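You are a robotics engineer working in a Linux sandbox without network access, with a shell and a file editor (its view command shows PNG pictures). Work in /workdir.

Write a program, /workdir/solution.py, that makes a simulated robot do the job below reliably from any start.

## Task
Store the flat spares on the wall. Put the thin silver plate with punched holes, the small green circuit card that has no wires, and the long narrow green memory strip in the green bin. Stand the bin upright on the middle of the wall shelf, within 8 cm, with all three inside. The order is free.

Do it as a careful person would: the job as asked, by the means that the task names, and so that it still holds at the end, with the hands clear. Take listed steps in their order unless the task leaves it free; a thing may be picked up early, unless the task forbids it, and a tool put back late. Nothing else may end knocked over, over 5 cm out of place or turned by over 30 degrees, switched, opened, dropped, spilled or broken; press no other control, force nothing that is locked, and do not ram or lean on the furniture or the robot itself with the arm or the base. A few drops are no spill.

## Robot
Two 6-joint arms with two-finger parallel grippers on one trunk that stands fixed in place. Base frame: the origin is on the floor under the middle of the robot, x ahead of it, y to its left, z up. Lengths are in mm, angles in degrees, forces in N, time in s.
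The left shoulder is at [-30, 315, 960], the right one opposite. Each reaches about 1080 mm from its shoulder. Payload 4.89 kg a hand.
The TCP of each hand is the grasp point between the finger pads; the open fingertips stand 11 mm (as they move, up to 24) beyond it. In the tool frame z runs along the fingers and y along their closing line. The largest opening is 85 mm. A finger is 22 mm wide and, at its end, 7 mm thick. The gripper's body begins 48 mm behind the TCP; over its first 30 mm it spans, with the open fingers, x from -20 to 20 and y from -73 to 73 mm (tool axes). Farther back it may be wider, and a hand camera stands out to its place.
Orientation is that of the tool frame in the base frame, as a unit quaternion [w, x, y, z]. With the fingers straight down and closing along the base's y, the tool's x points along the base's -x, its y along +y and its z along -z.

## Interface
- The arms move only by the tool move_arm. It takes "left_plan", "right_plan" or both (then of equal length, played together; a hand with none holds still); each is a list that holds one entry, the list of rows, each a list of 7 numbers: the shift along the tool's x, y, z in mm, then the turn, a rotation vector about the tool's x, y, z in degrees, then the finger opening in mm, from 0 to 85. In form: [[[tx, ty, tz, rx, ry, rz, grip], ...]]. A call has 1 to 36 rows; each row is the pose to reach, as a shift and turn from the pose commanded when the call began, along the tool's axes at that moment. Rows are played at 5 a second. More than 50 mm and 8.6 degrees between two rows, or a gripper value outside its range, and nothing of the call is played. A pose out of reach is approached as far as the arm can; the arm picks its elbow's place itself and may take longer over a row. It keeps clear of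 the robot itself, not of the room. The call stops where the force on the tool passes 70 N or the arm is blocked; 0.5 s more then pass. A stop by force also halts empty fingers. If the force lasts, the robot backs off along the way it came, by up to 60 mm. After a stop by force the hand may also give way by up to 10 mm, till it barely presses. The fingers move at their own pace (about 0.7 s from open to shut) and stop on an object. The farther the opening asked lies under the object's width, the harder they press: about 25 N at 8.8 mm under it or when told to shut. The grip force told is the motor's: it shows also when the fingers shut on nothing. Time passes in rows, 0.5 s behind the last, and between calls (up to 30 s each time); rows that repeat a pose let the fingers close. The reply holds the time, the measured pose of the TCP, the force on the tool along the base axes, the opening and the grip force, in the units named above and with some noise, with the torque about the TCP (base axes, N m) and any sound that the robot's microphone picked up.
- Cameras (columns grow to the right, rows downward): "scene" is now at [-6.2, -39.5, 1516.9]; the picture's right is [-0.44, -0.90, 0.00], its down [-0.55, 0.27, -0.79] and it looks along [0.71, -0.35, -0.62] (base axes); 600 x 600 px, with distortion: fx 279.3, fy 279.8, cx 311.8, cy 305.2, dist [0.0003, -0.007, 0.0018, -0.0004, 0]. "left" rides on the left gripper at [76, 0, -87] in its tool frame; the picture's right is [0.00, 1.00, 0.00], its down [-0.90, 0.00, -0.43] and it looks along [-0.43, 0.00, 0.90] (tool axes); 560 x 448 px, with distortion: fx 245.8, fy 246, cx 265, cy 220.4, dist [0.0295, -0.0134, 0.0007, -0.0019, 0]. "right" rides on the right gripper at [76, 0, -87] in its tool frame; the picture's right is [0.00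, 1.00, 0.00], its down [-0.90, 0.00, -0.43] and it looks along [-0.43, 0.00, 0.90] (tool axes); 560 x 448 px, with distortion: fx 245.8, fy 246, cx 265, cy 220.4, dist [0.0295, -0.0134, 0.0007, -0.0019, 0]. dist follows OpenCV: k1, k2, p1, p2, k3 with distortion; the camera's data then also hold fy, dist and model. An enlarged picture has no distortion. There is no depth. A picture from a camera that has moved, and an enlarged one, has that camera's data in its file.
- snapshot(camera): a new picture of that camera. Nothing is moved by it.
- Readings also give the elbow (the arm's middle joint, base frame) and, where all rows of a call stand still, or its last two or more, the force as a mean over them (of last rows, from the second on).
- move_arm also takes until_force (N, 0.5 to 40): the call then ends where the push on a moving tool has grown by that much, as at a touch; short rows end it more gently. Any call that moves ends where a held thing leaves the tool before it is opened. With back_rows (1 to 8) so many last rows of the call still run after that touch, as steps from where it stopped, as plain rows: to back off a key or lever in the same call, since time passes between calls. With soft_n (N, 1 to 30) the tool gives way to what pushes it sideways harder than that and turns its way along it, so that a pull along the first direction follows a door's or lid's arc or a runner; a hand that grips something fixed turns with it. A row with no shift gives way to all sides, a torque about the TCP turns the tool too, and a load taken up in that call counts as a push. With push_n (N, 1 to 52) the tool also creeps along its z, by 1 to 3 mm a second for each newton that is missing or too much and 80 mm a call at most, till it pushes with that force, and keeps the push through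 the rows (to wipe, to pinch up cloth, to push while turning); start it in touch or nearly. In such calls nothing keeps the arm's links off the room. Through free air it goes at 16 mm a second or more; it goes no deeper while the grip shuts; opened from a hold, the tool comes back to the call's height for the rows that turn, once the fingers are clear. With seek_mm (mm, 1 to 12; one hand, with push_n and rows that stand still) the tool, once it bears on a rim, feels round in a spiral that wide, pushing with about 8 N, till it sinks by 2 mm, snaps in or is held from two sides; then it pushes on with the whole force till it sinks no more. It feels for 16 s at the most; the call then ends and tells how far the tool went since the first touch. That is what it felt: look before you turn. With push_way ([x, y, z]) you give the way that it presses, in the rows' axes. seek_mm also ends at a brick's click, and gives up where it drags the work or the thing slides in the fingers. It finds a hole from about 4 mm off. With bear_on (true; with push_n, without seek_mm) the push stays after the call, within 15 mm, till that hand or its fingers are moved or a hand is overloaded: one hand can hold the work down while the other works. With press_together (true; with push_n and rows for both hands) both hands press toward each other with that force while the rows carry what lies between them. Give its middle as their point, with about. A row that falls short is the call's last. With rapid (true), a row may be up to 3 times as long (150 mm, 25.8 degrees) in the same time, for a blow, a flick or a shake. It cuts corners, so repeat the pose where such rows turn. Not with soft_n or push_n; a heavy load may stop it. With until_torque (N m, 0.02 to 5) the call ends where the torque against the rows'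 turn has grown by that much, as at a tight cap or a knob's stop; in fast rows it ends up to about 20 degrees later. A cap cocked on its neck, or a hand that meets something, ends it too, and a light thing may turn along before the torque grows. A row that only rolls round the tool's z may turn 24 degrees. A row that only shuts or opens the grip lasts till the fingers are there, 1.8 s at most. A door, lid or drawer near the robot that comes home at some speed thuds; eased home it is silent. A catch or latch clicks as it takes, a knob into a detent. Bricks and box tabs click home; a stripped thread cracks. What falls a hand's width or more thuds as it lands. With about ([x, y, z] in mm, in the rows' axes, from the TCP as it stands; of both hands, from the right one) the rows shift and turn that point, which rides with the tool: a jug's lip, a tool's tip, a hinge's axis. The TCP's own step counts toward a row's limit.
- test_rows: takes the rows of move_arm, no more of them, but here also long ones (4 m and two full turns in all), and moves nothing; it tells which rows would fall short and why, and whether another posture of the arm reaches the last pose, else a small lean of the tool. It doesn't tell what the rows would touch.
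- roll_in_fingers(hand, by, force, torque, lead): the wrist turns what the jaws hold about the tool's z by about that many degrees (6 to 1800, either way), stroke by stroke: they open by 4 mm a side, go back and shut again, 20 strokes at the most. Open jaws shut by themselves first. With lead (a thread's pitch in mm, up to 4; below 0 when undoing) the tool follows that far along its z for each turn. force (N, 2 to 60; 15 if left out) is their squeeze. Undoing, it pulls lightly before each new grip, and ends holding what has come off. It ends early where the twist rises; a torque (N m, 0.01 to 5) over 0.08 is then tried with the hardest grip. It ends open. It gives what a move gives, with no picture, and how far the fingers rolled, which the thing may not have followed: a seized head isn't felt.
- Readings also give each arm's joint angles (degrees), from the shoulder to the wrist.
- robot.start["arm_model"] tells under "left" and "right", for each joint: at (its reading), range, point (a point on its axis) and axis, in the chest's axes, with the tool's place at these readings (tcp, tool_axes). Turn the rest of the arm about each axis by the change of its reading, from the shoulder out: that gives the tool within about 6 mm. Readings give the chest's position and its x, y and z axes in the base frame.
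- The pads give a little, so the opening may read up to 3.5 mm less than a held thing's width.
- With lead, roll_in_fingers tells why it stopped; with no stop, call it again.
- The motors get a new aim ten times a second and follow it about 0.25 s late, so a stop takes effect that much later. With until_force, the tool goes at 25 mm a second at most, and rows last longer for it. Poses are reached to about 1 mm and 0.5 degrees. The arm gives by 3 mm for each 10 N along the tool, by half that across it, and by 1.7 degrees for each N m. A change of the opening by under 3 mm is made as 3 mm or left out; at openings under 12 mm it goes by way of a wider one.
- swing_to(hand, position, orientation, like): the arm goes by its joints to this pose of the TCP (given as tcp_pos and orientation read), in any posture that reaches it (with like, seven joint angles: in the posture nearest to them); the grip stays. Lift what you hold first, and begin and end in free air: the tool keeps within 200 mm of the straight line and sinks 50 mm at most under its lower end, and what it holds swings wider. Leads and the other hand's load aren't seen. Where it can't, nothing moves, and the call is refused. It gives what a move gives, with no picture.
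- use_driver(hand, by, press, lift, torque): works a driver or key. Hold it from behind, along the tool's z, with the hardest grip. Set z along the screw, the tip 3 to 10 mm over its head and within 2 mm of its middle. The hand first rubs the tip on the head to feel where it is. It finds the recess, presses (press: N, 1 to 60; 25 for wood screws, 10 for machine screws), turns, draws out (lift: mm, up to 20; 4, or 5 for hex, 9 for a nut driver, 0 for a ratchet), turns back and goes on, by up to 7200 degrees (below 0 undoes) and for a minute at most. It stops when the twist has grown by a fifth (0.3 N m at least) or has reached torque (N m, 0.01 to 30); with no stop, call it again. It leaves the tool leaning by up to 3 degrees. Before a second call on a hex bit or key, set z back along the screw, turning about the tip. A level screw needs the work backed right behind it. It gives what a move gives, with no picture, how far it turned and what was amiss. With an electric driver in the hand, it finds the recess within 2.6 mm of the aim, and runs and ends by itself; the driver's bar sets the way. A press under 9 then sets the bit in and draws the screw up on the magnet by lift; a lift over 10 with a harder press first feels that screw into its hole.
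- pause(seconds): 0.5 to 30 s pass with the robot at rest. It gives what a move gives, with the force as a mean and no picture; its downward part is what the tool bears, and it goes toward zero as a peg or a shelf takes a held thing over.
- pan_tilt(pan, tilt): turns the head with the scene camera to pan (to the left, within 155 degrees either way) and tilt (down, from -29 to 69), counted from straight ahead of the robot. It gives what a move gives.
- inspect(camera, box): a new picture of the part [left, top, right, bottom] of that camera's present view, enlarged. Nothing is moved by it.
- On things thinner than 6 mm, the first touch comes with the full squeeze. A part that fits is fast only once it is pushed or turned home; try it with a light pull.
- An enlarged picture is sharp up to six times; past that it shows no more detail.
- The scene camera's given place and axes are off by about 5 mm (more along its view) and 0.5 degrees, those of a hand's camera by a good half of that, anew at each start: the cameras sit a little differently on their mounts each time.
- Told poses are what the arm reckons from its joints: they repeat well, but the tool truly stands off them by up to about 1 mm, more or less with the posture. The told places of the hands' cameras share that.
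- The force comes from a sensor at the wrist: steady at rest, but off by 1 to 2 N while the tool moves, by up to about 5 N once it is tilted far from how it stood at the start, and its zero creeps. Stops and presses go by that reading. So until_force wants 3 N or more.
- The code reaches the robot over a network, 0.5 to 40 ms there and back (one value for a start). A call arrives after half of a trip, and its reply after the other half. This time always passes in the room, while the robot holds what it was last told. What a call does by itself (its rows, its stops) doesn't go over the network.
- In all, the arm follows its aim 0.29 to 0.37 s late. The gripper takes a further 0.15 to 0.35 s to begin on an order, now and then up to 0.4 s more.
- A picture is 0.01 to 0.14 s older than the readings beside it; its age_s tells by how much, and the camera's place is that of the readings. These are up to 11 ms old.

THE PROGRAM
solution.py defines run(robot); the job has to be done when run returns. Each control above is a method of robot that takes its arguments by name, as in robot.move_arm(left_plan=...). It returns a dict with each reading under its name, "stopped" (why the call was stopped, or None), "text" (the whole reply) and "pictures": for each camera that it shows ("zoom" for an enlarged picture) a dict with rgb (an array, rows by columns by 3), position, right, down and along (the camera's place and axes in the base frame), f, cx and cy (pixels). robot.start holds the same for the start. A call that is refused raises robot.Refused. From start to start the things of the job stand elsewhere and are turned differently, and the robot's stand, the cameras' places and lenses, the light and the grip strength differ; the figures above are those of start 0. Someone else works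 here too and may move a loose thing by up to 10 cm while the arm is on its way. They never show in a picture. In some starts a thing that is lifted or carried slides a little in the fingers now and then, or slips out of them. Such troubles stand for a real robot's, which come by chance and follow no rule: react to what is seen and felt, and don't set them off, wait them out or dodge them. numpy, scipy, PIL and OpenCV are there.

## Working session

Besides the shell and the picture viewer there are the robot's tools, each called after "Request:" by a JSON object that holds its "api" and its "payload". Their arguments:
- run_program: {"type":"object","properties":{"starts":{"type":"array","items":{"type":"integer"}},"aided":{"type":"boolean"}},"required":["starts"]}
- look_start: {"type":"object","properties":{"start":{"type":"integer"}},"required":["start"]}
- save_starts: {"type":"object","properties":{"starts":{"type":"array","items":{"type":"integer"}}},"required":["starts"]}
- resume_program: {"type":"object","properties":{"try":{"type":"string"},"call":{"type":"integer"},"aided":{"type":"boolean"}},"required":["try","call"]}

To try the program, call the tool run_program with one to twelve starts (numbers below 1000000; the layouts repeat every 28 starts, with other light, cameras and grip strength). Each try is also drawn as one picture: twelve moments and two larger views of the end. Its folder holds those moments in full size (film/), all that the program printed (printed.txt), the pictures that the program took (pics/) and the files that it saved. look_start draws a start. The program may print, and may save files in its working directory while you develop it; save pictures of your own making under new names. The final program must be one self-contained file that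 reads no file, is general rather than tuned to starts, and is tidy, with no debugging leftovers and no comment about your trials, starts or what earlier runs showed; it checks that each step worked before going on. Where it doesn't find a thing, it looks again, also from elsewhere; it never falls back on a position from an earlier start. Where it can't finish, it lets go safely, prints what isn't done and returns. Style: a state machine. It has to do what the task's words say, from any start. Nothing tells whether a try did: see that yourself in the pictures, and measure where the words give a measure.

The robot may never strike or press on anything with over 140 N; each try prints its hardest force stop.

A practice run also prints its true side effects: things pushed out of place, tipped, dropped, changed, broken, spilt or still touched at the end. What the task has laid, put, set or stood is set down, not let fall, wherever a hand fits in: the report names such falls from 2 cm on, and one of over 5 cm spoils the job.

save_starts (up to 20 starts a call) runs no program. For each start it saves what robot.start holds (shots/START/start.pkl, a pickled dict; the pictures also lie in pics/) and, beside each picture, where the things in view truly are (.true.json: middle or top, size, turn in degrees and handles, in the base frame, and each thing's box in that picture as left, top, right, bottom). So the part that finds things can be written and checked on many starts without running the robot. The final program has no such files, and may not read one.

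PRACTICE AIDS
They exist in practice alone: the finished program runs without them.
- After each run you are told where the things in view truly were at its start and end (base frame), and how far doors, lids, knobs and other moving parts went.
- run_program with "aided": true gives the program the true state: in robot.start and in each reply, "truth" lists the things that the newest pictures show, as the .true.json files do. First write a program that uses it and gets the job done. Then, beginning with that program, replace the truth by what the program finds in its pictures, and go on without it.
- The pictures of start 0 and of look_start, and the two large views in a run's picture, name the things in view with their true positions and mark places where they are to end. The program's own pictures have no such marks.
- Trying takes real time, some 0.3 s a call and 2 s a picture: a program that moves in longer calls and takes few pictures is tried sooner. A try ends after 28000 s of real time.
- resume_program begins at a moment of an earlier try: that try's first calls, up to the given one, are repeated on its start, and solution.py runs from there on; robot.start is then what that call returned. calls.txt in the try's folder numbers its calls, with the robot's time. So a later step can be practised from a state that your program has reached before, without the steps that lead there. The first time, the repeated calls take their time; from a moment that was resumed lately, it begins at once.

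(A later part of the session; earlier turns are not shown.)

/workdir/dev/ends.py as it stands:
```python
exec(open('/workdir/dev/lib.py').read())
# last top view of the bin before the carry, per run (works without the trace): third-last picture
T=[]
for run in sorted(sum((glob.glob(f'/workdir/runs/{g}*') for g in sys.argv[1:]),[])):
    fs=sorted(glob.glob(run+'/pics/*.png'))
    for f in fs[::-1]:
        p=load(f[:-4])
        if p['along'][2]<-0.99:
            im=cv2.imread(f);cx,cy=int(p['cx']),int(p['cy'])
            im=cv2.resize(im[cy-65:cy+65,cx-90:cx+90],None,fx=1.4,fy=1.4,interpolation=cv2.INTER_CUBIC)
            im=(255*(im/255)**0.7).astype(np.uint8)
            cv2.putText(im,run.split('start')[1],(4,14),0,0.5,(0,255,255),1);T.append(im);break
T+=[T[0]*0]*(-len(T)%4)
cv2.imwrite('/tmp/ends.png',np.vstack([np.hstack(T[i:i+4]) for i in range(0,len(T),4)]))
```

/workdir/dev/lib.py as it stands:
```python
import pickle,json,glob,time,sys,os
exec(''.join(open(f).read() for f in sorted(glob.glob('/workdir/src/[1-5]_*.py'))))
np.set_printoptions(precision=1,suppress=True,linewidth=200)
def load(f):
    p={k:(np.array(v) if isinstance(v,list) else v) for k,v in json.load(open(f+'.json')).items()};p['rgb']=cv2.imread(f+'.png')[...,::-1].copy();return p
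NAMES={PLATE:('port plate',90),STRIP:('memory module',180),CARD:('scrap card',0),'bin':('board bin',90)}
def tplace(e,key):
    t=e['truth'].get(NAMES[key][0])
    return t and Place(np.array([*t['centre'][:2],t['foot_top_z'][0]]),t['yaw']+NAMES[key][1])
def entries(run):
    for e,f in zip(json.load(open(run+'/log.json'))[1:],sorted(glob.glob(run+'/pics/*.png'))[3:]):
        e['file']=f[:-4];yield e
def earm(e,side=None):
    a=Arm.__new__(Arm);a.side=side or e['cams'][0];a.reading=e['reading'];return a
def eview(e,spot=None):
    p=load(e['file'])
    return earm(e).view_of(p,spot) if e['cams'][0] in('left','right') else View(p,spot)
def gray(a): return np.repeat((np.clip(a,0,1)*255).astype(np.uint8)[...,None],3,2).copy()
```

Request:
{"api": "run_program", "payload": {"starts": [5000,5001,5002,5003,5004,5005,5006,5007,5008,5009,5010,5011]}}

```text
start 5000: the program ran to its end; ended at 450 s after 199 calls; force stops 0; side effects: none; picture: runs/052_start5000/film.png
truly, at the start (base frame, mm): port plate middle [380.0, -19.0, 761.0], turned 156.0 degrees; board bin middle [380.0, -220.0, 802.0], turned 0.0 degrees; scrap card middle [273.0, -581.0, 766.0], turned 21.0 degrees; memory module middle [455.0, -475.0, 761.0], turned 124.0 degrees; parts shelf top [850.0, -230.0, 1198.0], turned -90.0 degrees
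truly, at the end (base frame, mm): board bin middle [849.0, -234.0, 1240.0], turned 0.0 degrees; parts shelf top [850.0, -230.0, 1198.0], turned -90.0 degrees
truly, parts that move: supply rocker switch turns from -11 (shut) to 11 (open) degrees: -11 at the start, -11 to -11 on the way, -11 at the end; shift key slides from 0 (shut) to 4 (open) mm: -0 at the start, -0 to -0 on the way, -0 at the end; caps key slides from 0 (shut) to 4 (open) mm: -0 at the start, -0 to -0 on the way, -0 at the end; tab key slides from 0 (shut) to 4 (open) mm: -0 at the start, -0 to -0 on the way, -0 at the end; esc key slides from 0 (shut) to 4 (open) mm: -0 at the start, -0 to -0 on the way, -0 at the end; compact computer power key slides from 0 (shut) to 3 (open) mm: -0 at the start, -0 to -0 on the way, -0 at the end
The bin slipped out of the fingers.
Done: all three spares are in the bin on the shelf.

start 5001: the program ran to its end; ended at 386 s after 171 calls; force stops 0; side effects: none; picture: runs/052_start5001/film.png
truly, at the start (base frame, mm): port plate middle [358.0, 176.0, 761.0], turned 31.0 degrees; board bin middle [430.0, -70.0, 802.0], turned 0.0 degrees; scrap card middle [344.0, -288.0, 766.0], turned -140.0 degrees; memory module middle [455.0, -345.0, 761.0], turned -85.0 degrees; parts shelf top [900.0, -80.0, 1198.0], turned -90.0 degrees
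truly, at the end (base frame, mm): port plate middle [906.0, -71.0, 1203.0], turned -2.0 degrees; board bin middle [903.0, -76.0, 1240.0], turned 0.0 degrees; scrap card middle [902.0, -44.0, 1214.0], turned -92.0 degrees; memory module middle [901.0, -88.0, 1206.0], turned -89.0 degrees
truly, parts that move: supply rocker switch turns from -11 (shut) to 11 (open) degrees: -11 at the start, -11 to -11 on the way, -11 at the end; shift key slides from 0 (shut) to 4 (open) mm: -0 at the start, -0 to -0 on the way, -0 at the end; caps key slides from 0 (shut) to 4 (open) mm: -0 at the start, -0 to -0 on the way, -0 at the end; tab key slides from 0 (shut) to 4 (open) mm: -0 at the start, -0 to -0 on the way, -0 at the end; tick key slides from 0 (shut) to 4 (open) mm: -0 at the start, -0 to -0 on the way, -0 at the end; compact computer power key slides from 0 (shut) to 3 (open) mm: -0 at the start, -0 to -0 on the way, -0 at the end
Done: all three spares are in the bin on the shelf.

start 5002: the program ran to its end; ended at 318 s after 140 calls; force stops 0; side effects: none; picture: runs/052_start5002/film.png
truly, at the start (base frame, mm): port plate middle [331.0, 259.0, 761.0], turned 27.0 degrees; board bin middle [380.0, -120.0, 802.0], turned 0.0 degrees; scrap card middle [306.0, -525.0, 766.0], turned 63.0 degrees; memory module middle [288.0, -324.0, 761.0], turned -97.0 degrees; parts shelf top [850.0, -130.0, 1198.0], turned -90.0 degrees
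truly, at the end (base frame, mm): port plate middle [849.0, -128.0, 1203.0], turned 0.0 degrees; board bin middle [849.0, -130.0, 1240.0], turned 0.0 degrees; scrap card middle [847.0, -98.0, 1211.0], turned -92.0 degrees; memory module middle [846.0, -143.0, 1216.0], turned -88.0 degrees
truly, parts that move: supply rocker switch turns from -11 (shut) to 11 (open) degrees: -11 at the start, -11 to -11 on the way, -11 at the end; scrap scale tare button slides from 0 (shut) to 2 (open) mm: -0 at the start, -0 to -0 on the way, -0 at the end; supply fan wheel turns from 0 (shut) to 360 (open) degrees: 0 at the start, 0 to 0 on the way, 0 at the end; ctrl key slides from 0 (shut) to 4 (open) mm: -0 at the start, -0 to -0 on the way, -0 at the end; shift key slides from 0 (shut) to 4 (open) mm: -0 at the start, -0 to -0 on the way, -0 at the end; caps key slides from 0 (shut) to 4 (open) mm: -0 at the start, -0 to -0 on the way, -0 at the end; sys key slides from 0 (shut) to 4 (open) mm: -0 at the start, -0 to -0 on the way, -0 at the end; tab key slides from 0 (shut) to 4 (open) mm: -0 at the start, -0 to -0 on the way, -0 at the end
The memory strip lies where no hand gets at it; it is left for later.
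Done: all three spares are in the bin on the shelf.

start 5003: the program ran to its end; ended at 311 s after 138 calls; force stops 0; side effects: none; picture: runs/052_start5003/film.png
truly, at the start (base frame, mm): port plate middle [476.0, 52.0, 761.0], turned 51.0 degrees; board bin middle [430.0, -170.0, 802.0], turned 0.0 degrees; scrap card middle [425.0, -594.0, 766.0], turned 163.0 degrees; memory module middle [359.0, -426.0, 761.0], turned -134.0 degrees
truly, at the end (base frame, mm): port plate middle [905.0, -178.0, 1203.0], turned 0.0 degrees; board bin middle [904.0, -182.0, 1240.0], turned 0.0 degrees; memory module middle [904.0, -188.0, 1206.0], turned 90.0 degrees
truly, parts that move: supply rocker switch turns from -11 (shut) to 11 (open) degrees: -11 at the start, -11 to -11 on the way, -11 at the end
Done: all three spares are in the bin on the shelf.

start 5004: the program ran to its end; ended at 399 s after 178 calls; force stops 0; side effects: none; picture: runs/052_start5004/film.png
truly, at the start (base frame, mm): port plate middle [397.0, 229.0, 761.0], turned -77.0 degrees; board bin middle [430.0, -170.0, 802.0], turned 0.0 degrees; scrap card middle [498.0, -598.0, 766.0], turned -33.0 degrees; memory module middle [355.0, -410.0, 761.0], turned 149.0 degrees; parts shelf top [900.0, -180.0, 1198.0], turned -90.0 degrees
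truly, at the end (base frame, mm): port plate middle [908.0, -196.0, 1203.0], turned 2.0 degrees; board bin middle [903.0, -187.0, 1240.0], turned 1.0 degrees; scrap card middle [900.0, -145.0, 1214.0], turned 91.0 degrees; memory module middle [900.0, -190.0, 1206.0], turned 91.0 degrees
truly, parts that move: supply rocker switch turns from -11 (shut) to 11 (open) degrees: -11 at the start, -11 to -11 on the way, -11 at the end; scrap scale tare button slides from 0 (shut) to 2 (open) mm: -0 at the start, -0 to -0 on the way, -0 at the end
Done: all three spares are in the bin on the shelf.

start 5005: the program ran to its end; ended at 330 s after 141 calls; force stops 0; side effects: none; picture: runs/052_start5005/film.png
truly, at the start (base frame, mm): port plate middle [410.0, 215.0, 761.0], turned -131.0 degrees; board bin middle [430.0, -170.0, 802.0], turned 0.0 degrees; scrap card middle [352.0, -502.0, 766.0], turned 34.0 degrees; memory module middle [493.0, -524.0, 761.0], turned 62.0 degrees; parts shelf top [900.0, -180.0, 1198.0], turned -90.0 degrees
truly, at the end (base frame, mm): port plate middle [903.0, -184.0, 1203.0], turned 178.0 degrees; board bin middle [899.0, -184.0, 1240.0], turned -1.0 degrees; scrap card middle [902.0, -225.0, 1214.0], turned -90.0 degrees; memory module middle [904.0, -177.0, 1206.0], turned 88.0 degrees
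truly, parts that move: supply rocker switch turns from -11 (shut) to 11 (open) degrees: -11 at the start, -11 to -11 on the way, -11 at the end; scrap scale tare button slides from 0 (shut) to 2 (open) mm: -0 at the start, -0 to -0 on the way, -0 at the end; compact computer power key slides from 0 (shut) to 3 (open) mm: -0 at the start, -0 to -0 on the way, -0 at the end
Done: all three spares are in the bin on the shelf.

start 5006: the program ran to its end; ended at 375 s after 167 calls; force stops 0; side effects: none; picture: runs/052_start5006/film.png
truly, at the start (base frame, mm): port plate middle [363.0, 217.0, 761.0], turned 46.0 degrees; board bin middle [380.0, -120.0, 802.0], turned 0.0 degrees; scrap card middle [295.0, -557.0, 766.0], turned 68.0 degrees; memory module middle [345.0, -386.0, 761.0], turned 146.0 degrees
truly, at the end (base frame, mm): port plate middle [851.0, -130.0, 1203.0], turned 180.0 degrees; board bin middle [851.0, -132.0, 1240.0], turned 0.0 degrees; memory module middle [853.0, -146.0, 1206.0], turned 90.0 degrees
truly, parts that move: supply rocker switch turns from -11 (shut) to 11 (open) degrees: -11 at the start, -11 to -11 on the way, -11 at the end; scrap scale tare button slides from 0 (shut) to 2 (open) mm: -0 at the start, -0 to -0 on the way, -0 at the end; supply fan wheel turns from 0 (shut) to 360 (open) degrees: 0 at the start, 0 to 0 on the way, 0 at the end; ctrl key slides from 0 (shut) to 4 (open) mm: -0 at the start, -0 to -0 on the way, -0 at the end; shift key slides from 0 (shut) to 4 (open) mm: -0 at the start, -0 to -0 on the way, -0 at the end; caps key slides from 0 (shut) to 4 (open) mm: -0 at the start, -0 to -0 on the way, -0 at the end; tab key slides from 0 (shut) to 4 (open) mm: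 -0 at the start, -0 to -0 on the way, -0 at the end; tick key slides from 0 (shut) to 4 (open) mm: -0 at the start, -0 to -0 on the way, -0 at the end
Done: all three spares are in the bin on the shelf.

start 5007: the program ran to its end; ended at 293 s after 125 calls; force stops 0; side effects: none; picture: runs/052_start5007/film.png
truly, at the start (base frame, mm): port plate middle [420.0, 236.0, 761.0], turned 17.0 degrees; board bin middle [430.0, -170.0, 802.0], turned 0.0 degrees; scrap card middle [318.0, -561.0, 766.0], turned -180.0 degrees; memory module middle [505.0, -476.0, 761.0], turned -104.0 degrees; parts shelf top [900.0, -180.0, 1198.0], turned -90.0 degrees
truly, at the end (base frame, mm): port plate middle [896.0, -176.0, 1203.0], turned 180.0 degrees; board bin middle [893.0, -179.0, 1240.0], turned 0.0 degrees; scrap card middle [893.0, -142.0, 1214.0], turned 91.0 degrees; memory module middle [890.0, -191.0, 1206.0], turned -90.0 degrees
truly, parts that move: supply rocker switch turns from -11 (shut) to 11 (open) degrees: -11 at the start, -11 to -11 on the way, -11 at the end; scrap scale tare button slides from 0 (shut) to 2 (open) mm: -0 at the start, -0 to -0 on the way, -0 at the end; supply fan wheel turns from 0 (shut) to 360 (open) degrees: 0 at the start, 0 to 0 on the way, 0 at the end
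Done: all three spares are in the bin on the shelf.

start 5008: the program ran to its end; ended at 405 s after 175 calls; force stops 0; side effects: none; picture: runs/052_start5008/film.png
truly, at the start (base frame, mm): port plate middle [775.0, -86.0, 761.0], turned -120.0 degrees; board bin middle [608.0, -353.0, 802.0], turned -45.0 degrees; scrap card middle [453.0, -471.0, 766.0], turned -109.0 degrees; memory module middle [380.0, -414.0, 761.0], turned -137.0 degrees; parts shelf top [934.0, -693.0, 1198.0], turned -135.0 degrees
truly, at the end (base frame, mm): port plate middle [962.0, -686.0, 1203.0], turned 134.0 degrees; board bin middle [955.0, -690.0, 1240.0], turned -45.0 degrees; scrap card middle [977.0, -668.0, 1214.0], turned -136.0 degrees; memory module middle [944.0, -696.0, 1206.0], turned -136.0 degrees; parts shelf top [934.0, -693.0, 1198.0], turned -135.0 degrees
truly, parts that move: supply rocker switch turns from -11 (shut) to 11 (open) degrees: -11 at the start, -11 to -11 on the way, -11 at the end; ctrl key slides from 0 (shut) to 4 (open) mm: -0 at the start, -0 to -0 on the way, -0 at the end; shift key slides from 0 (shut) to 4 (open) mm: -0 at the start, -0 to -0 on the way, -0 at the end; caps key slides from 0 (shut) to 4 (open) mm: -0 at the start, -0 to -0 on the way, -0 at the end; tab key slides from 0 (shut) to 4 (open) mm: -0 at the start, -0 to -0 on the way, -0 at the end; sys key slides from 0 (shut) to 4 (open) mm: -0 at the start, -0 to -0 on the way, -0 at the end; tick key slides from 0 (shut) to 4 (open) mm: -0 at the start, -0 to -0 on the way, -0 at the end; compact computer power key slides from 0 (shut) to 3 (open) mm: -0 at the start, -0 to -0 on the way, -0 at the end
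The circuit card slipped out of the fingers.
Done: all three spares are in the bin on the shelf.

start 5009: the program ran to its end; ended at 452 s after 196 calls; force stops 0; side effects: none; picture: runs/052_start5009/film.png
truly, at the start (base frame, mm): port plate middle [469.0, 72.0, 761.0], turned -123.0 degrees; board bin middle [380.0, -120.0, 802.0], turned 0.0 degrees; scrap card middle [456.0, -327.0, 766.0], turned 169.0 degrees; memory module middle [296.0, -319.0, 761.0], turned 112.0 degrees; parts shelf top [850.0, -130.0, 1198.0], turned -90.0 degrees
truly, at the end (base frame, mm): port plate middle [846.0, -120.0, 1203.0], turned -1.0 degrees; board bin middle [847.0, -132.0, 1240.0], turned 0.0 degrees; scrap card middle [847.0, -100.0, 1214.0], turned -91.0 degrees; memory module middle [848.0, -149.0, 1206.0], turned 89.0 degrees
truly, parts that move: supply rocker switch turns from -11 (shut) to 11 (open) degrees: -11 at the start, -11 to -11 on the way, -11 at the end; compact computer power key slides from 0 (shut) to 3 (open) mm: -0 at the start, -0 to -0 on the way, -0 at the end
The memory strip slipped out of the fingers.
Done: all three spares are in the bin on the shelf.

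start 5010: the program ran to its end; ended at 352 s after 152 calls; force stops 0; side effects: none; picture: runs/052_start5010/film.png
truly, at the start (base frame, mm): port plate middle [340.0, 212.0, 761.0], turned 61.0 degrees; board bin middle [380.0, -120.0, 802.0], turned 0.0 degrees; scrap card middle [451.0, -463.0, 766.0], turned -14.0 degrees; memory module middle [352.0, -343.0, 761.0], turned 172.0 degrees; parts shelf top [850.0, -130.0, 1198.0], turned -90.0 degrees
truly, at the end (base frame, mm): port plate middle [851.0, -127.0, 1203.0], turned -1.0 degrees; board bin middle [851.0, -132.0, 1240.0], turned 0.0 degrees; scrap card middle [854.0, -98.0, 1214.0], turned -89.0 degrees; memory module middle [854.0, -145.0, 1206.0], turned 90.0 degrees
truly, parts that move: supply rocker switch turns from -11 (shut) to 11 (open) degrees: -11 at the start, -11 to -11 on the way, -11 at the end; compact computer power key slides from 0 (shut) to 3 (open) mm: -0 at the start, -0 to -0 on the way, -0 at the end
Done: all three spares are in the bin on the shelf.

start 5011: the program ran to its end; ended at 381 s after 171 calls; force stops 0; side effects: none; picture: runs/052_start5011/film.png
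truly, at the start (base frame, mm): port plate middle [423.0, 122.0, 761.0], turned 80.0 degrees; board bin middle [380.0, -120.0, 802.0], turned 0.0 degrees; scrap card middle [428.0, -467.0, 766.0], turned 154.0 degrees; memory module middle [362.0, -360.0, 761.0], turned -54.0 degrees; parts shelf top [850.0, -130.0, 1198.0], turned -90.0 degrees
truly, at the end (base frame, mm): port plate middle [844.0, -124.0, 1203.0], turned 0.0 degrees; board bin middle [844.0, -131.0, 1240.0], turned 0.0 degrees; scrap card middle [845.0, -100.0, 1211.0], turned -91.0 degrees; memory module middle [845.0, -145.0, 1216.0], turned -88.0 degrees
truly, parts that move: supply rocker switch turns from -11 (shut) to 11 (open) degrees: -11 at the start, -11 to -11 on the way, -11 at the end; compact computer power key slides from 0 (shut) to 3 (open) mm: -0 at the start, -0 to -0 on the way, -0 at the end
The memory strip lies where no hand gets at it; it is left for later.
Done: all three spares are in the bin on the shelf.
```

```bash
cd /workdir && cp /tmp/ends.png /tmp/ends051.png && python3 dev/ends.py 052 && cp /tmp/ends.png /tmp/ends052.png
```

```text
(no output)
```

View /tmp/ends052.png

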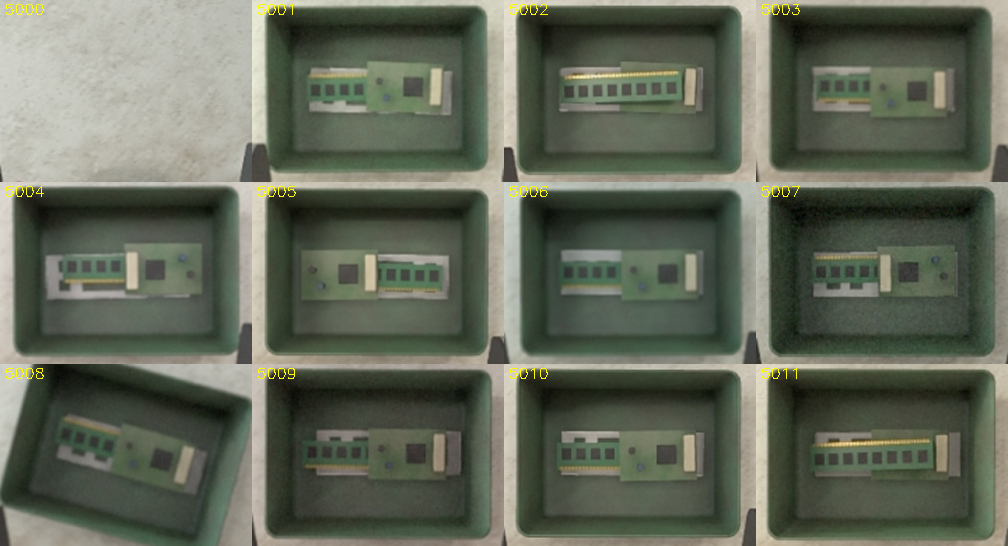

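View /tmp/ends051.png

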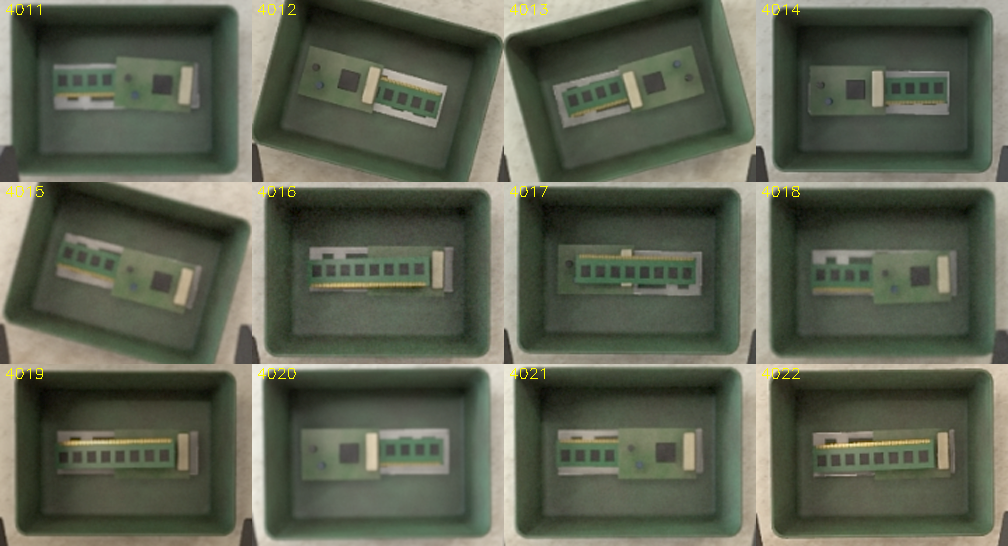

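View /workdir/runs/052_start5000/film.png

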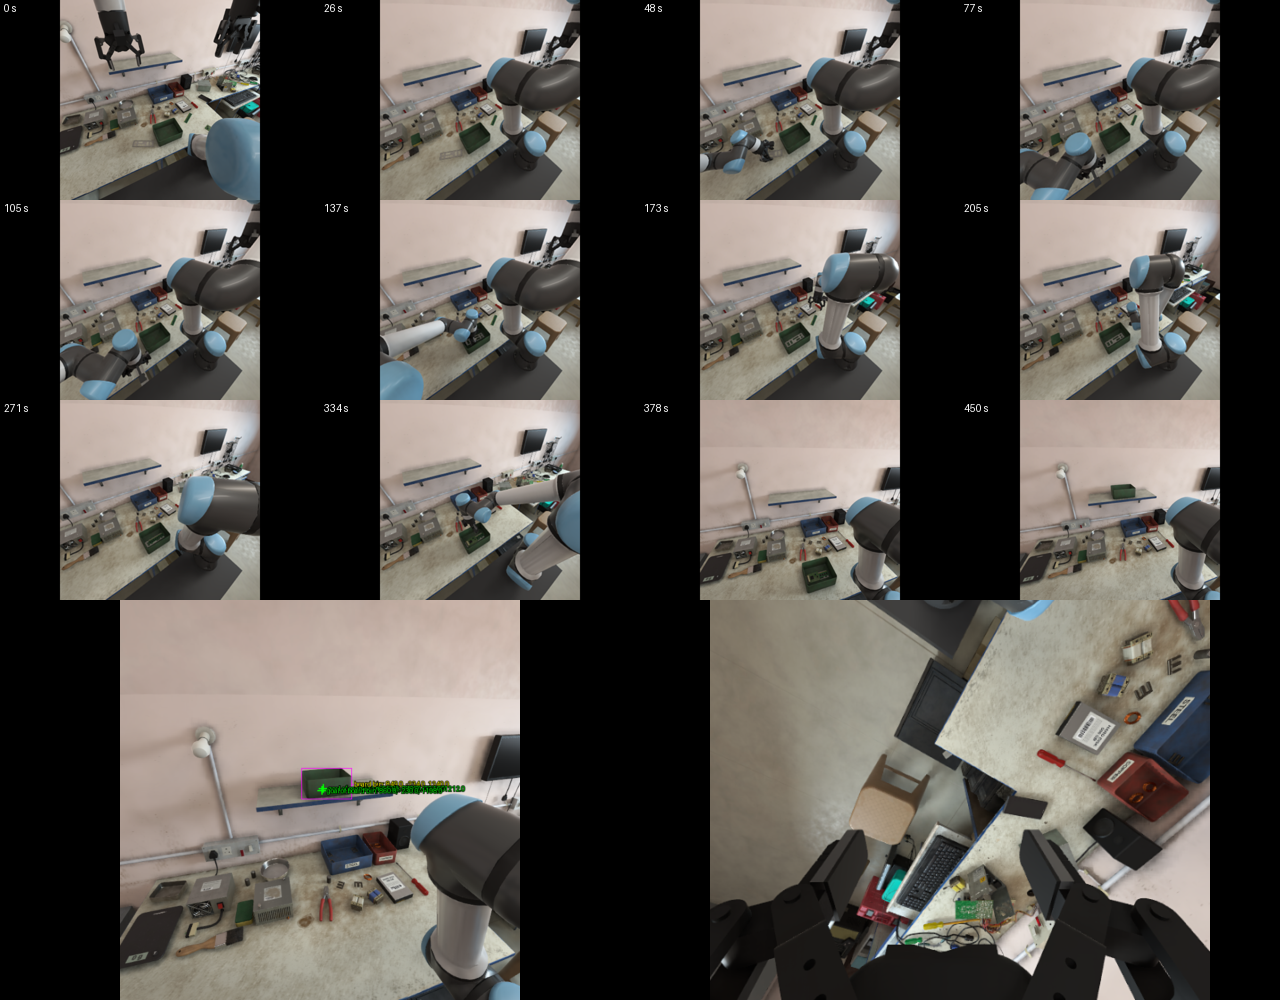

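```bash
cd /workdir && ls runs/052_start5000/pics/*.png | tail -14; tail -50 runs/052_start5000/calls.txt | cut -c1-150; cat dev/mont.py
```

```text
runs/052_start5000/pics/171_right.png
runs/052_start5000/pics/180_right.png
runs/052_start5000/pics/183_right.png
runs/052_start5000/pics/186_right.png
runs/052_start5000/pics/195_right.png
runs/052_start5000/pics/200_left.png
runs/052_start5000/pics/203_scene.png
runs/052_start5000/pics/206_right.png
runs/052_start5000/pics/209_right.png
runs/052_start5000/pics/212_right.png
runs/052_start5000/pics/216_right.png
runs/052_start5000/pics/219_right.png
runs/052_start5000/pics/223_right.png
runs/052_start5000/pics/235_right.png
150 339.5 s move_arm
151 339.5 s snapshot
152 346.2 s test_rows
153 348.7 s move_arm
154 348.7 s snapshot
155 352.9 s move_arm
156 354.9 s move_arm
157 356.4 s move_arm
158 358.1 s move_arm
159 359.8 s move_arm
160 359.8 s test_rows
161 363.3 s move_arm
162 363.3 s snapshot
163 367.3 s move_arm
164 367.3 s test_rows
165 371.9 s move_arm
166 371.9 s snapshot
167 376.5 s move_arm
168 377.8 s pan_tilt
169 377.8 s snapshot
170 378.1 s test_rows
171 382.4 s move_arm
172 382.4 s snapshot
173 382.5 s test_rows
174 383.8 s move_arm
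175 383.8 s snapshot
176 389.6 s test_rows
177 390.6 s move_arm
178 390.6 s snapshot
179 396.0 s test_rows
180 398.6 s move_arm
181 398.6 s snapshot
182 406.2 s test_rows
183 410.1 s move_arm
184 410.1 s snapshot
185 416.8 s test_rows
186 420.1 s move_arm
187 420.1 s snapshot
188 424.4 s move_arm
189 426.3 s move_arm
190 430.6 s move_arm
191 434.5 s move_arm
192 436.6 s move_arm
193 439.4 s move_arm
194 441.3 s move_arm
195 443.6 s move_arm
196 443.6 s test_rows
197 446.4 s move_arm
198 446.4 s snapshot
199 450.3 s move_arm
import sys
from PIL import Image, ImageDraw
out,cols,w=sys.argv[1],int(sys.argv[2]),int(sys.argv[3]);fs=sys.argv[4:]
ims=[Image.open(f).convert('RGB') for f in fs];ims=[i.resize((w,int(i.height*w/i.width)),Image.LANCZOS) for i in ims]
h=max(i.height for i in ims);W=Image.new('RGB',(cols*w,h*((len(ims)+cols-1)//cols)))
for k,i in enumerate(ims):
    ImageDraw.Draw(i).text((3,3),fs[k].replace('runs/','').replace('/pics',''),fill=(255,255,0));W.paste(i,(k%cols*w,k//cols*h))
W.save(out)
```

```bash
cd /workdir && cat src/5_job.py
```

```text
# ------------------------------------------------------------------ the state machine

class State(Enum):
    FIND_SHELF = auto()
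    SURVEY = auto()
    FIND_BIN = auto()
    CHOOSE_PART = auto()
    FIND_PART = auto()
    MEASURE_EDGE = auto()
    FIND_BENCH_END = auto()
    APPROACH_PART = auto()
    SLIDE_PART = auto()
    SHIFT_PART = auto()
    GRIP_PART = auto()
    CARRY_PART = auto()
    LAY_PART = auto()
    CHECK_PART = auto()
    CHECK_CONTENTS = auto()
    APPROACH_BIN = auto()
    GRIP_BIN = auto()
    CARRY_BIN = auto()
    STAND_BIN = auto()
    CHECK_BIN = auto()
    RECOVER = auto()
    FINISH = auto()


MOST_VISITS = 10  # of one state in one round
MOST_ROUNDS = 4   # of tries at one part
MOST_TROUBLES = 6


class Job:
    """Each state is the method of its name: it does one step, checks it and gives the next state."""

    def __init__(self, robot):
        self.robot = robot
        self.world = World()
        self.arms = [Arm(robot, "left"), Arm(robot, "right")]
        for arm, other in zip(self.arms, reversed(self.arms)):
            arm.kinematics.keep_off(other.kinematics)
        self.planner = Planner(self.world, self.arms)
        self.first_views = [arm.view_of(robot.start["pictures"][arm.side]) for arm in self.arms]
        self.arm = self.arms[1]   # the one at work
        self.part = None          # the part being stored
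        self.hold = None          # how it is taken,
        self.lay = None           # and laid down
        self.carry = None         # how the bin is carried
        self.way_back = None      # for the thing in the hand: poses over and at a place for it, its overhang
        self.mistaken = []        # places where a closer look didn't show the part
        self.put_off = Counter()  # how often each part has been left for later
        self.ends_sought = set()  # the sides on which the bench's end has been looked for
        self.bin_fell = False

    def run(self):
        state, visits, troubles = State.FIND_SHELF, Counter(), 0
        while state:
            visit = state, self.part, self.put_off[self.part]
            visits[visit] += 1
            if visits[visit] > MOST_VISITS:
                state = self.leave_for_later("has taken too many tries") if self.part else State.FINISH
            try:
                state = getattr(self, state.name.lower())()
            except (Blocked, self.robot.Refused) as trouble:
                print(f"{state.name}: {trouble}")
                troubles += 1
                if state == State.FINISH:
                    break
                state = State.RECOVER if troubles < MOST_TROUBLES else State.FINISH
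        self.report()

    def report(self):
        undone = [f"the {part.name} wasn't seen in the bin" for part in PARTS if part not in self.world.stored]
        if not self.world.shelved:
            undone.append("the bin doesn't stand on the middle of the shelf")
        print("Not done: " + "; ".join(undone) if undone else "Done: all three spares are in the bin on the shelf.")

    # ---- shared steps: moving

    def rise(self, arm):
        hover = self.world.hover(arm.pose)
        if arm.pose.at[2] < hover.at[2] - 20 and not (arm.move(hover) or arm.move(hover)):
            raise Blocked(f"the {arm.side} hand can't rise")

    def go(self, arm, pose, opening=WIDE_OPEN):
        """Take an empty hand up and over to a pose."""
        self.rise(arm)
        arm.opening = opening
        if not arm.travel(pose):
            raise Blocked(f"the {arm.side} hand didn't get through")

    def park(self, but=None):
        for arm in self.arms:
            if arm is not but and not arm.rests:
                self.go(arm, arm.kinematics.rest)

    def pick(self, ways, batch=200, dearest=np.inf):
        """The plan of a cheap way that the robot can go, or None. Its arm is put to work."""
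        for _ in range(5):
            choice = [way for way in islice(ways, batch) if way.cost < dearest]
            for way in sorted(choice, key=lambda way: way.cost)[:10]:
                self.park(but=way.arm)
                if way.arm.can_visit(way.poses):
                    self.arm = way.arm
                    return way.plan
        return None

    def put_back(self):
        """Set whatever the hand holds down where it came from, and let go of it."""
        arm = self.arm
        if not arm.holds():
            return
        above, down, overhang = self.way_back
        if np.linalg.norm(arm.pose.at - down.at) > 10:
            arm.move(arm.pose.at_height(above.at[2]))
            arm.travel(above, step=25)
        if not arm.set_down(arm.pose.at_height(down.at[2]), 20, overhang) and arm.holds():
            raise Blocked(f"the {arm.side} hand can't set down what it holds")
        arm.set_fingers(min(arm.read("gripper_width") + FINGER_PLAY, WIDE_OPEN))
        arm.move(arm.pose.shifted(60 * UP))

    # ---- shared steps: looking

    def look_down_at(self, spot, height, side=FRONT):
        pose = self.pick(self.planner.lookouts(spot, height, side))
        if pose is None:
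            return None
        self.go(self.arm, pose)
        return self.arm.look(self.world.on_bench(spot))

    def look_with_head(self, pan, tilt, bench_spot=None):
        self.park()
        self.robot.pan_tilt(pan=float(np.clip(pan, -150, 150)), tilt=float(tilt))
        return View(self.robot.snapshot(camera="scene")["pictures"]["scene"], bench_spot)

    def look_at_wall(self, arm, spot):
        """A view toward a spot on the wall from that arm's raised hand; with no arm, from the head."""
        if arm is None:
            return self.look_with_head(bearing(spot), 25)
        pose = self.pick(self.planner.wall_lookouts(arm, spot))
        if pose is None:
            return None
        self.go(arm, pose)
        return arm.look()

    def nearest_first(self, spot):
        return sorted(self.arms, key=lambda arm: np.linalg.norm(arm.kinematics.base - spot))

    def views_of_bench(self, first_spot):
        """Ever more (view, spot) of the bench: round a spot, then all along its front, then from the head."""
        row = [self.world.edges[FRONT].to_base((along, 190, 0)) for along in (0, 280, -280, -560)]
        row.sort(key=lambda spot: np.linalg.norm(spot - first_spot))
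        for spot in [first_spot] + row:
            view = self.look_down_at(spot, 280)
            if view:
                yield view, spot
        for spot in row[:2]:
            yield self.look_with_head(bearing(spot), 50, spot), spot

    def note_shelf(self, shelf):
        self.world.shelf = shelf
        for arm in self.arms:
            arm.kinematics.shelf = shelf

    def note_bin(self, view):
        """Update the bin's place on the bench from a view; True if the view shows it."""
        known = self.world.bin
        place = known and fit_bin(view, self.world.level(known))
        if not place or place.score < BIN_MATCH:
            place = find_bin(view, self.world.bench_height)
        if not place or place.score < BIN_MATCH:
            return False
        self.world.bin = replace(place, yaw=known.yaw + wrap(place.yaw - known.yaw, 180)) if known else place
        return True

    def note_edges(self, view):
        """Correct the edges whose faces the view shows."""
        world = self.world
        for side, known in world.edges.items():
            seen = known.inset(view.position) < -30 and find_edge(view, world.level(known), 10)
            if seen:
                world.note_edge(side, seen)

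    def note_bench(self, view):
        """Update the bench's map from a view, and leave the bin and the floor out of the view."""
        world = self.world
        outline = fit_bin_outline([view], world.level(world.bin))
        view.hide((outline if outline.score > BIN_MATCH else world.level(world.bin)).to_base(bin_corners(5)))
        for edge in world.edges.values():
            view.hide_beyond(world.level(edge))
        world.bench.update(view, world.bench_height)

    def identify(self, view, part, middle, radius):
        """The part's place on the bench in a view from close by, or None. Notes which face is up."""
        for face in self.world.possible_faces(part):
            place = PartMatcher(view, face).identify(middle, radius)
            if place:
                self.world.faces[part] = face
                return place
        return None

    # ---- states: getting to know the room

    def find_shelf(self):
        """Look toward the wall till two cameras agree on where the shelf is."""
        first = find_shelf(View(self.robot.start["pictures"]["scene"]), self.world.bench_height)
        sightings = {None: first} if first else {}
        spot = first.at if first else 1000 * heading(self.robot.start["head pan, tilt"][0])
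        for sweep, arm in product((0, -25, 25, -50, 50, 0), (*self.nearest_first(spot), None)):
            view = self.look_at_wall(arm, turn("z", sweep / 5 if sightings else sweep) @ spot)
            shelf = view and find_shelf(view, self.world.bench_height)
            if shelf:
                sightings[arm], spot = shelf, shelf.at
                alike = [other for other in sightings.values() if other.near(shelf, 70, 6)]
                if len(alike) > 1:
                    self.note_shelf(max(alike, key=lambda place: place.score))
                    return State.SURVEY
        print("The wall shelf is nowhere to be seen.")
        return State.FINISH

    def survey(self):
        """Get rough places of the bench's front edge, the bin and the parts."""
        world, shelf, views = self.world, self.world.shelf, self.first_views
        showing = [view for view in views + [View(self.robot.start["pictures"]["scene"])] if self.note_bin(view)]
        if showing:
            world.bin = fit_bin_outline(showing, world.bin)
            world.bench_height = world.bin.at[2]
        guess = Place(world.on_bench(shelf.to_base(shelf.to_local(np.zeros(3)) * (0, 0.6, 0))), shelf.yaw)
        for sweep in (0, 30, -30):
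            front = find_edge(self.look_with_head(bearing(guess.at) + sweep, 40, guess.at), guess, 300)
            if front:
                world.note_edge(FRONT, front)
                break
        else:
            print("The bench under the shelf is nowhere to be seen.")
            return State.FINISH
        if not showing:
            return State.FIND_BIN
        for view in views:
            self.note_bench(view)
        for part in PARTS:
            fits = [PartMatcher(view, part).find(world.bin.at, 600) for view in views]
            place = max(fits, key=lambda fit: fit.score)
            if place.score > PART_MATCH:
                world.lying[part] = place
        return State.CHOOSE_PART

    def find_bin(self):
        middle = self.world.edges[FRONT].to_base((0, 200, 0))
        if any(self.note_bin(view) for view, _ in self.views_of_bench(middle)):
            return State.CHOOSE_PART
        print("The green bin is nowhere to be seen standing on the bench.")
        return State.FINISH

    def choose_part(self):
        world = self.world
        waiting = [part for part in PARTS if part not in world.stored and self.put_off[part] < MOST_ROUNDS]
        self.part = min(waiting, key=lambda part: self.put_off[part], default=None)
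        world.misses, self.mistaken = [], []
        if self.part is None:
            return State.CHECK_CONTENTS
        if self.part in world.lying:
            return State.MEASURE_EDGE
        return State.CHECK_PART if self.part in world.lifted else State.FIND_PART

    def leave_for_later(self, why):
        self.put_off[self.part] += 1
        fate = "left for later" if self.put_off[self.part] < MOST_ROUNDS else "given up"
        print(f"The {self.part.name} {why}; it is {fate}.")
        return State.CHOOSE_PART

    # ---- states: a part goes into the bin

    def find_part(self):
        world, part = self.world, self.part
        for view, spot in self.views_of_bench(world.lying.pop(part, world.bin).at):
            self.note_bin(view)
            self.note_bench(view)
            for wrong in self.mistaken[1:]:
                view.hide(world.level(wrong).to_base(footprint(part.length + 40, part.width + 40, part.length)))
            fits = [PartMatcher(view, face).find(world.on_bench(spot), 330) for face in world.possible_faces(part)]
            place = max(fits, key=lambda fit: fit.score)
            if place.score > PART_MATCH:
                world.lying[part] = place
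                return State.MEASURE_EDGE
        return self.leave_for_later("is nowhere to be seen")

    def measure_edge(self):
        world = self.world
        rough = world.level(world.edges[FRONT])
        along = rough.to_local(world.lying[self.part].at)[0]
        for share, beyond in ((0.6, 60), (0.3, 60), (0, 30)):
            view = self.look_down_at(rough.to_base((share * along, -beyond, 0)), 250)
            front = view and find_edge(view, rough, 50)
            if front:
                world.note_edge(FRONT, front)
                return State.APPROACH_PART
        return self.leave_for_later("can't be gripped, as the bench's edge isn't to be seen")

    def find_bench_end(self):
        """The front edge won't serve: look ever farther out for the bench's end on the part's side."""
        world, front = self.world, self.world.level(self.world.edges[FRONT])
        along, side = front.to_local(world.lying[self.part].at)[0], world.nearest_end(self.part)
        self.ends_sought.add(side)
        for out in (200, 350, 500):
            spot = front.to_base((along + side * out, 150, 0))
            view = self.look_down_at(spot, 250, side)
            end = view and find_edge(view, Place(spot - side * 120 * heading(front.yaw), front.yaw + 90 * side), 100)
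            if end:
                world.note_edge(side, end)
                break
        return State.APPROACH_PART

    def plan_hold(self):
        """Plan how to take hold of the part as it lies; gives the state that does it, or None.

        Tight ways and sliding wait till the other parts have had their turn: that may make room.
        """
        part, place = self.part, self.world.level(self.world.lying[self.part])
        steps = [(State.GRIP_PART, self.planner.part_grips), (State.SHIFT_PART, self.planner.part_shifts)]
        if self.put_off[part]:
            steps.append((State.SLIDE_PART, self.planner.part_slides))
        for state, ways in steps:
            self.hold = self.pick(ways(part, place), batch=12, dearest=np.inf if self.put_off[part] else TIGHT)
            if self.hold:
                return state
        return None

    def approach_part(self):
        world, part = self.world, self.part
        expected = world.level(world.lying[part])
        if self.plan_hold():
            self.go(self.arm, world.hover(self.hold.pose))
            view = self.arm.look(expected.at)
        else:
            view = self.look_down_at(expected.at, 200)
        if view:
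            self.note_edges(view)
            self.note_bench(view)
        place = view and self.identify(view, part, expected.at, 130)
        if not place:
            self.mistaken.append(expected)
            return State.FIND_PART
        if world.bench_doubt > 12:
            world.bench_height, world.bench_doubt = place.at[2], 12
        world.lying[part] = replace(place, at=view.on_level(view.project(place.at), world.bench_height)[0])
        seen_from, state = self.arm.pose, self.plan_hold()
        if state:
            in_sight = np.linalg.norm(seen_from.at - world.hover(self.hold.pose).at) < 60
            return state if in_sight else State.APPROACH_PART
        if world.nearest_end(part) not in self.ends_sought:
            return State.FIND_BENCH_END
        return self.leave_for_later("lies where no hand gets at it")

    def reach_down(self):
        """Lower the fingers till they touch; gives how far above the planned pose, or None."""
        arm, hold = self.arm, self.hold
        self.go(arm, self.world.hover(hold.pose), hold.opening)
        return arm.lower_to_touch(hold.pose, self.world.bench_doubt + 8)

    def hold_missed(self):
        self.world.misses.append(self.hold.pose)
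        self.arm.set_fingers(self.hold.opening)
        self.rise(self.arm)
        return State.APPROACH_PART

    def part_in_hand(self):
        pose, hold = self.arm.pose, self.hold
        middle = pose.to_base((hold.place.at - hold.pose.at) @ hold.pose.axes)
        return Place(middle, hold.place.yaw + pose.yaw - hold.pose.yaw)

    def part_drawn_along(self):
        """Expect the part where the hand has taken it, and go and look."""
        self.world.lying[self.part] = self.part_in_hand()
        self.rise(self.arm)
        return State.APPROACH_PART

    def slide_part(self):
        arm, hold = self.arm, self.hold
        early = self.reach_down()
        if early is None or early > self.part.height + self.world.bench_doubt:
            return self.hold_missed()
        arm.press_along(hold.end.at_height(arm.pose.at[2]), 8)
        self.world.misses.append(hold.pose)  # counts only if the part has stayed where it was
        return self.part_drawn_along()

    def shift_part(self):
        world, arm, part, hold = self.world, self.arm, self.part, self.hold
        early = self.reach_down()
        if early is None or early > world.bench_doubt + 5:
            return self.hold_missed()
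        arm.pinch(part.width - part.squeeze, force=4)
        if not arm.holds(part.width):
            return self.hold_missed()
        world.bench_height, world.bench_doubt = world.bench_height + early, 4
        level = arm.pose.at[2]
        self.way_back = arm.pose, arm.pose, 0
        poses = [hold.pose_at(place).at_height(level + SKIM) for place in glide([hold.place, *hold.stations])]
        arm.pass_through(poses + [hold.end.at_height(level + 2)], step=15)
        arm.set_fingers(hold.opening)
        return self.part_drawn_along()

    def grip_part(self):
        world, arm, part, hold = self.world, self.arm, self.part, self.hold
        self.go(arm, world.hover(hold.pose), hold.opening)
        down = arm.move(hold.pose, step=20, until_force=4)
        if down:
            self.way_back = hold.pose, hold.pose, 0
            arm.set_fingers(part.width - part.squeeze)
        return State.CARRY_PART if down and arm.holds(part.width) else self.hold_missed()

    def part_lost(self):
        """The part has left the fingers: it is to be looked for under the hand, be that bench or bin."""
        print(f"The {self.part.name} slipped out of the fingers.")
        place = self.world.lying[self.part] = self.part_in_hand()
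        return State.CHECK_PART if np.linalg.norm((place.at - self.world.bin.at)[:2]) < BIN_LENGTH else State.FIND_PART

    def carry_part(self):
        world, arm, part = self.world, self.arm, self.part
        hold = self.pick(self.planner.part_lifts(arm, part, self.hold)) or self.hold
        overhang = hold.overhang(part)
        above = world.aloft(hold.end, overhang)
        self.way_back = above, hold.end.at_height(hold.pose.at[2]), overhang
        world.lifted.add(part)
        arm.pass_through([*map(hold.pose_at, hold.stations), above], step=20)
        for _ in range(4):
            if not arm.holds():
                return self.part_lost()
            lay, expected = self.pick(self.planner.part_lays(arm, part, hold)), world.level(world.bin)
            if lay is None:
                raise Blocked("the bin is out of this hand's reach")
            over_middle = world.aloft(replace(lay, at=expected.at), overhang)
            if arm.pose.at[2] > above.at[2] - 10 and arm.travel(over_middle):
                view = arm.look(expected.at)
                view.hide(self.part_in_hand().to_base(footprint(part.length + 20, part.width + 12, part.length)))
                if self.note_bin(view) and world.bin.near(expected, 20, 8):
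                    self.lay = lay.riding(expected, world.bin)
                    return State.LAY_PART
        raise Blocked("the bin isn't under the hand")

    def lay_part(self):
        world, arm, part = self.world, self.arm, self.part
        pile = sum(other.height for other in world.stored)
        arm.move(self.lay.at_height(arm.pose.at[2]))
        rests = arm.holds() and arm.set_down(self.lay.shifted(pile / 2 * UP), 8 + pile / 2, self.hold.overhang(part))
        if not arm.holds():
            return self.part_lost()
        if not rests:
            raise Blocked(f"the {part.name} didn't come down on the bin's floor")
        arm.move(arm.pose.shifted(UP))
        arm.set_fingers(part.width + RELEASE_PLAY)
        self.rise(arm)
        del world.lying[part]
        return State.CHECK_PART

    def check_part(self):
        world, part, bin_seen = self.world, self.part, False
        for height in (200, 250):
            view = self.look_down_at(world.bin.at, height)
            if view and self.note_bin(view):
                bin_seen = True
                if shows_in_bin(view, world.faces[part], world.bin):
                    world.stored.add(part)
                    world.lying.pop(part, None)
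                    return State.CHOOSE_PART
        return State.FIND_PART if bin_seen else State.FIND_BIN

    # ---- states: the bin goes onto the shelf

    def check_contents(self):
        """See that the bin is there and that no part has got out of it. After a fall, look all round."""
        world = self.world
        for view, spot in islice(self.views_of_bench(world.bin.at), 4 if self.bin_fell else 1):
            if not self.note_bin(view) and spot is world.bin.at:
                return State.FIND_BIN
            covered = [part for part in world.stored if not shows_in_bin(view, world.faces[part], world.bin)]
            self.note_bench(view)
            for part in covered:
                place = self.identify(view, part, world.on_bench(spot), 300)
                if place:
                    world.stored.remove(part)
                    world.lying[part] = place
                    return State.CHOOSE_PART
        self.bin_fell = False
        return State.APPROACH_BIN

    def approach_bin(self):
        world = self.world
        self.carry = self.pick(self.planner.bin_carries())
        if self.carry is None:
            print("No grip on the bin reaches the shelf.")
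            return State.FINISH
        self.go(self.arm, self.carry.approach, WALL_OPENING)
        place = fit_bin_outline([self.arm.look(world.bin.at)], world.bin)
        if place.score > 0.5 and place.near(world.bin, 20, 8):
            return State.GRIP_BIN
        return State.CHECK_BIN if world.bin_is_up else State.CHECK_CONTENTS

    def grip_bin(self):
        arm, carry = self.arm, self.carry
        if arm.move(carry.grip, until_force=4):
            self.way_back = carry.grip.at_height(carry.lifted.at[2]), carry.grip, 0
            arm.set_fingers(0)
            if arm.holds(BIN_WALL):
                return State.CARRY_BIN
            arm.set_fingers(WALL_OPENING)
        arm.move(carry.approach)
        return State.CHECK_BIN if self.world.bin_is_up else State.CHECK_CONTENTS

    def bin_lost(self):
        print("The bin slipped out of the fingers.")
        self.bin_fell = True
        self.arm.set_fingers(WALL_OPENING)
        self.arm.move(self.arm.pose.drawn_back(80))
        return State.CHECK_BIN

    def carry_bin(self):
        arm, carry = self.arm, self.carry
        short = carry.over_shelf.shifted(-30 * heading(self.world.shelf.yaw + 90))
        there = (arm.move(carry.lifted, step=30) and arm.travel(short, step=30)
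                 and arm.move(carry.over_shelf, until_force=6))
        if not arm.holds():
            return self.bin_lost()
        if not there:
            raise Blocked("the bin didn't get over the shelf")
        return State.STAND_BIN

    def stand_bin(self):
        arm = self.arm
        rests = arm.set_down(self.carry.stand, 25)
        if not arm.holds():
            return self.bin_lost()
        if not rests:
            raise Blocked("the bin didn't come down on the shelf")
        arm.set_fingers(WALL_OPENING)
        arm.move(arm.pose.drawn_back(100), step=15)
        return State.CHECK_BIN

    def check_bin(self):
        world, shelf = self.world, self.world.shelf
        guesses = [Place(shelf.to_base((along, 0, 0)), shelf.yaw) for along in (0, -120, 120)]
        for arm in (*self.nearest_first(shelf.at), None):
            view = self.look_at_wall(arm, shelf.at)
            place = view and max((fit_bin(view, guess) for guess in guesses), key=lambda fit: fit.score)
            if place and place.score > BIN_MATCH:
                world.bin, world.shelved = place, place.near(shelf, 50, 90)
                return State.FINISH if world.shelved else State.APPROACH_BIN
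        return State.FIND_BIN

    # ---- states: trouble and the end

    def recover(self):
        self.put_back()
        self.rise(self.arm)
        if not self.world.edges:
            return State.FIND_SHELF
        return State.CHECK_BIN if self.carry else State.FIND_BIN

    def finish(self):
        self.put_back()
        self.park()
        return None


def run(robot):
    Job(robot).run()
```

```bash
cd /workdir && python3 dev/mont.py /tmp/m.png 4 360 runs/052_start5000/pics/{183_right,186_right,195_right,203_scene,206_right,219_right,223_right,235_right}.png; cat runs/052_start5000/printed.txt; ls runs/052_start5000 runs/052_start5000/film
```

```text
The bin slipped out of the fingers.
Done: all three spares are in the bin on the shelf.
runs/052_start5000:
calls.txt
film
film.png
pics
printed.txt
solution.py

runs/052_start5000/film:
00_0s.png
01_26s.png
02_48s.png
03_77s.png
04_105s.png
05_137s.png
06_173s.png
07_205s.png
08_271s.png
09_334s.png
10_378s.png
11_450s.png
```

View /tmp/m.png

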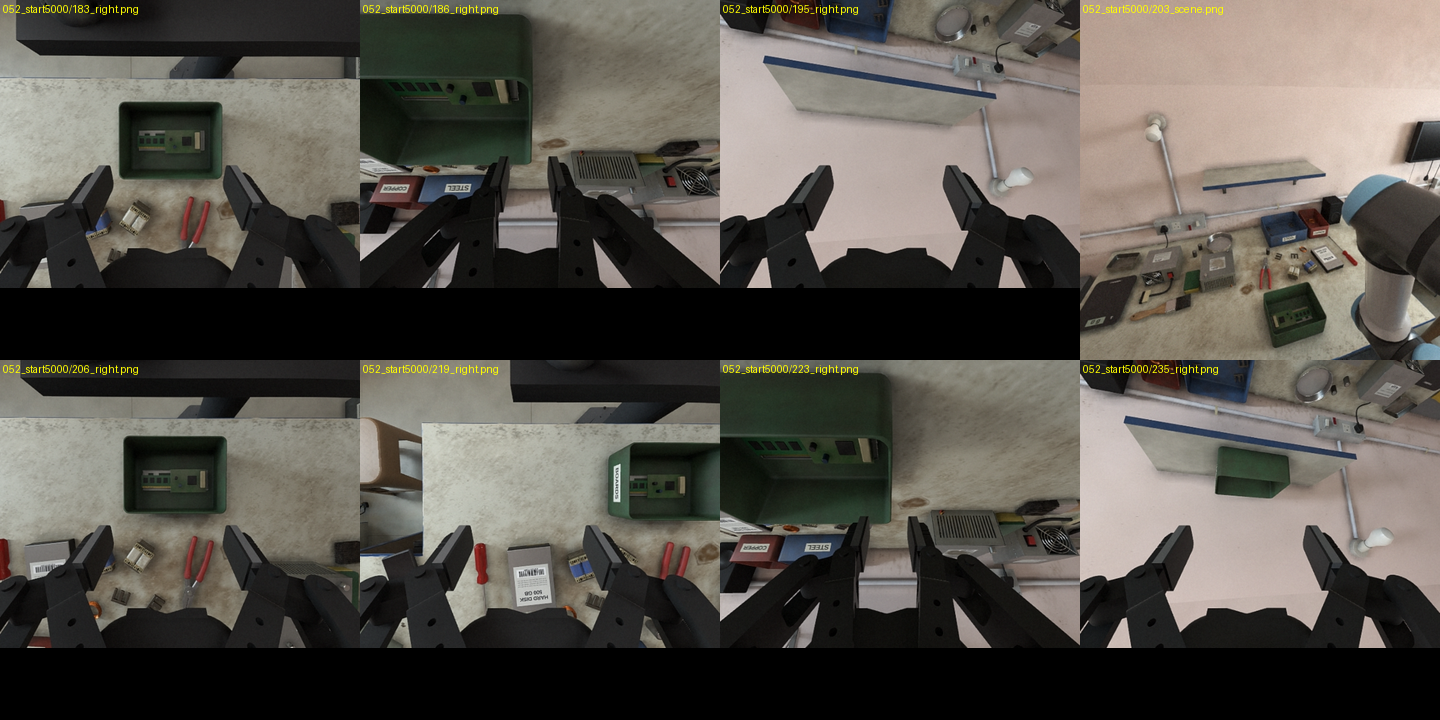

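```bash
cd /workdir && python3 -c "
import cv2,numpy as np
im=cv2.imread('runs/052_start5000/pics/206_right.png')[110:250,180:365]
im=cv2.resize(im,None,fx=3.5,fy=3.5,interpolation=cv2.INTER_CUBIC)
cv2.imwrite('/tmp/z.png',(255*(im/255)**0.6).astype(np.uint8))"
```

```text
(no output)
```

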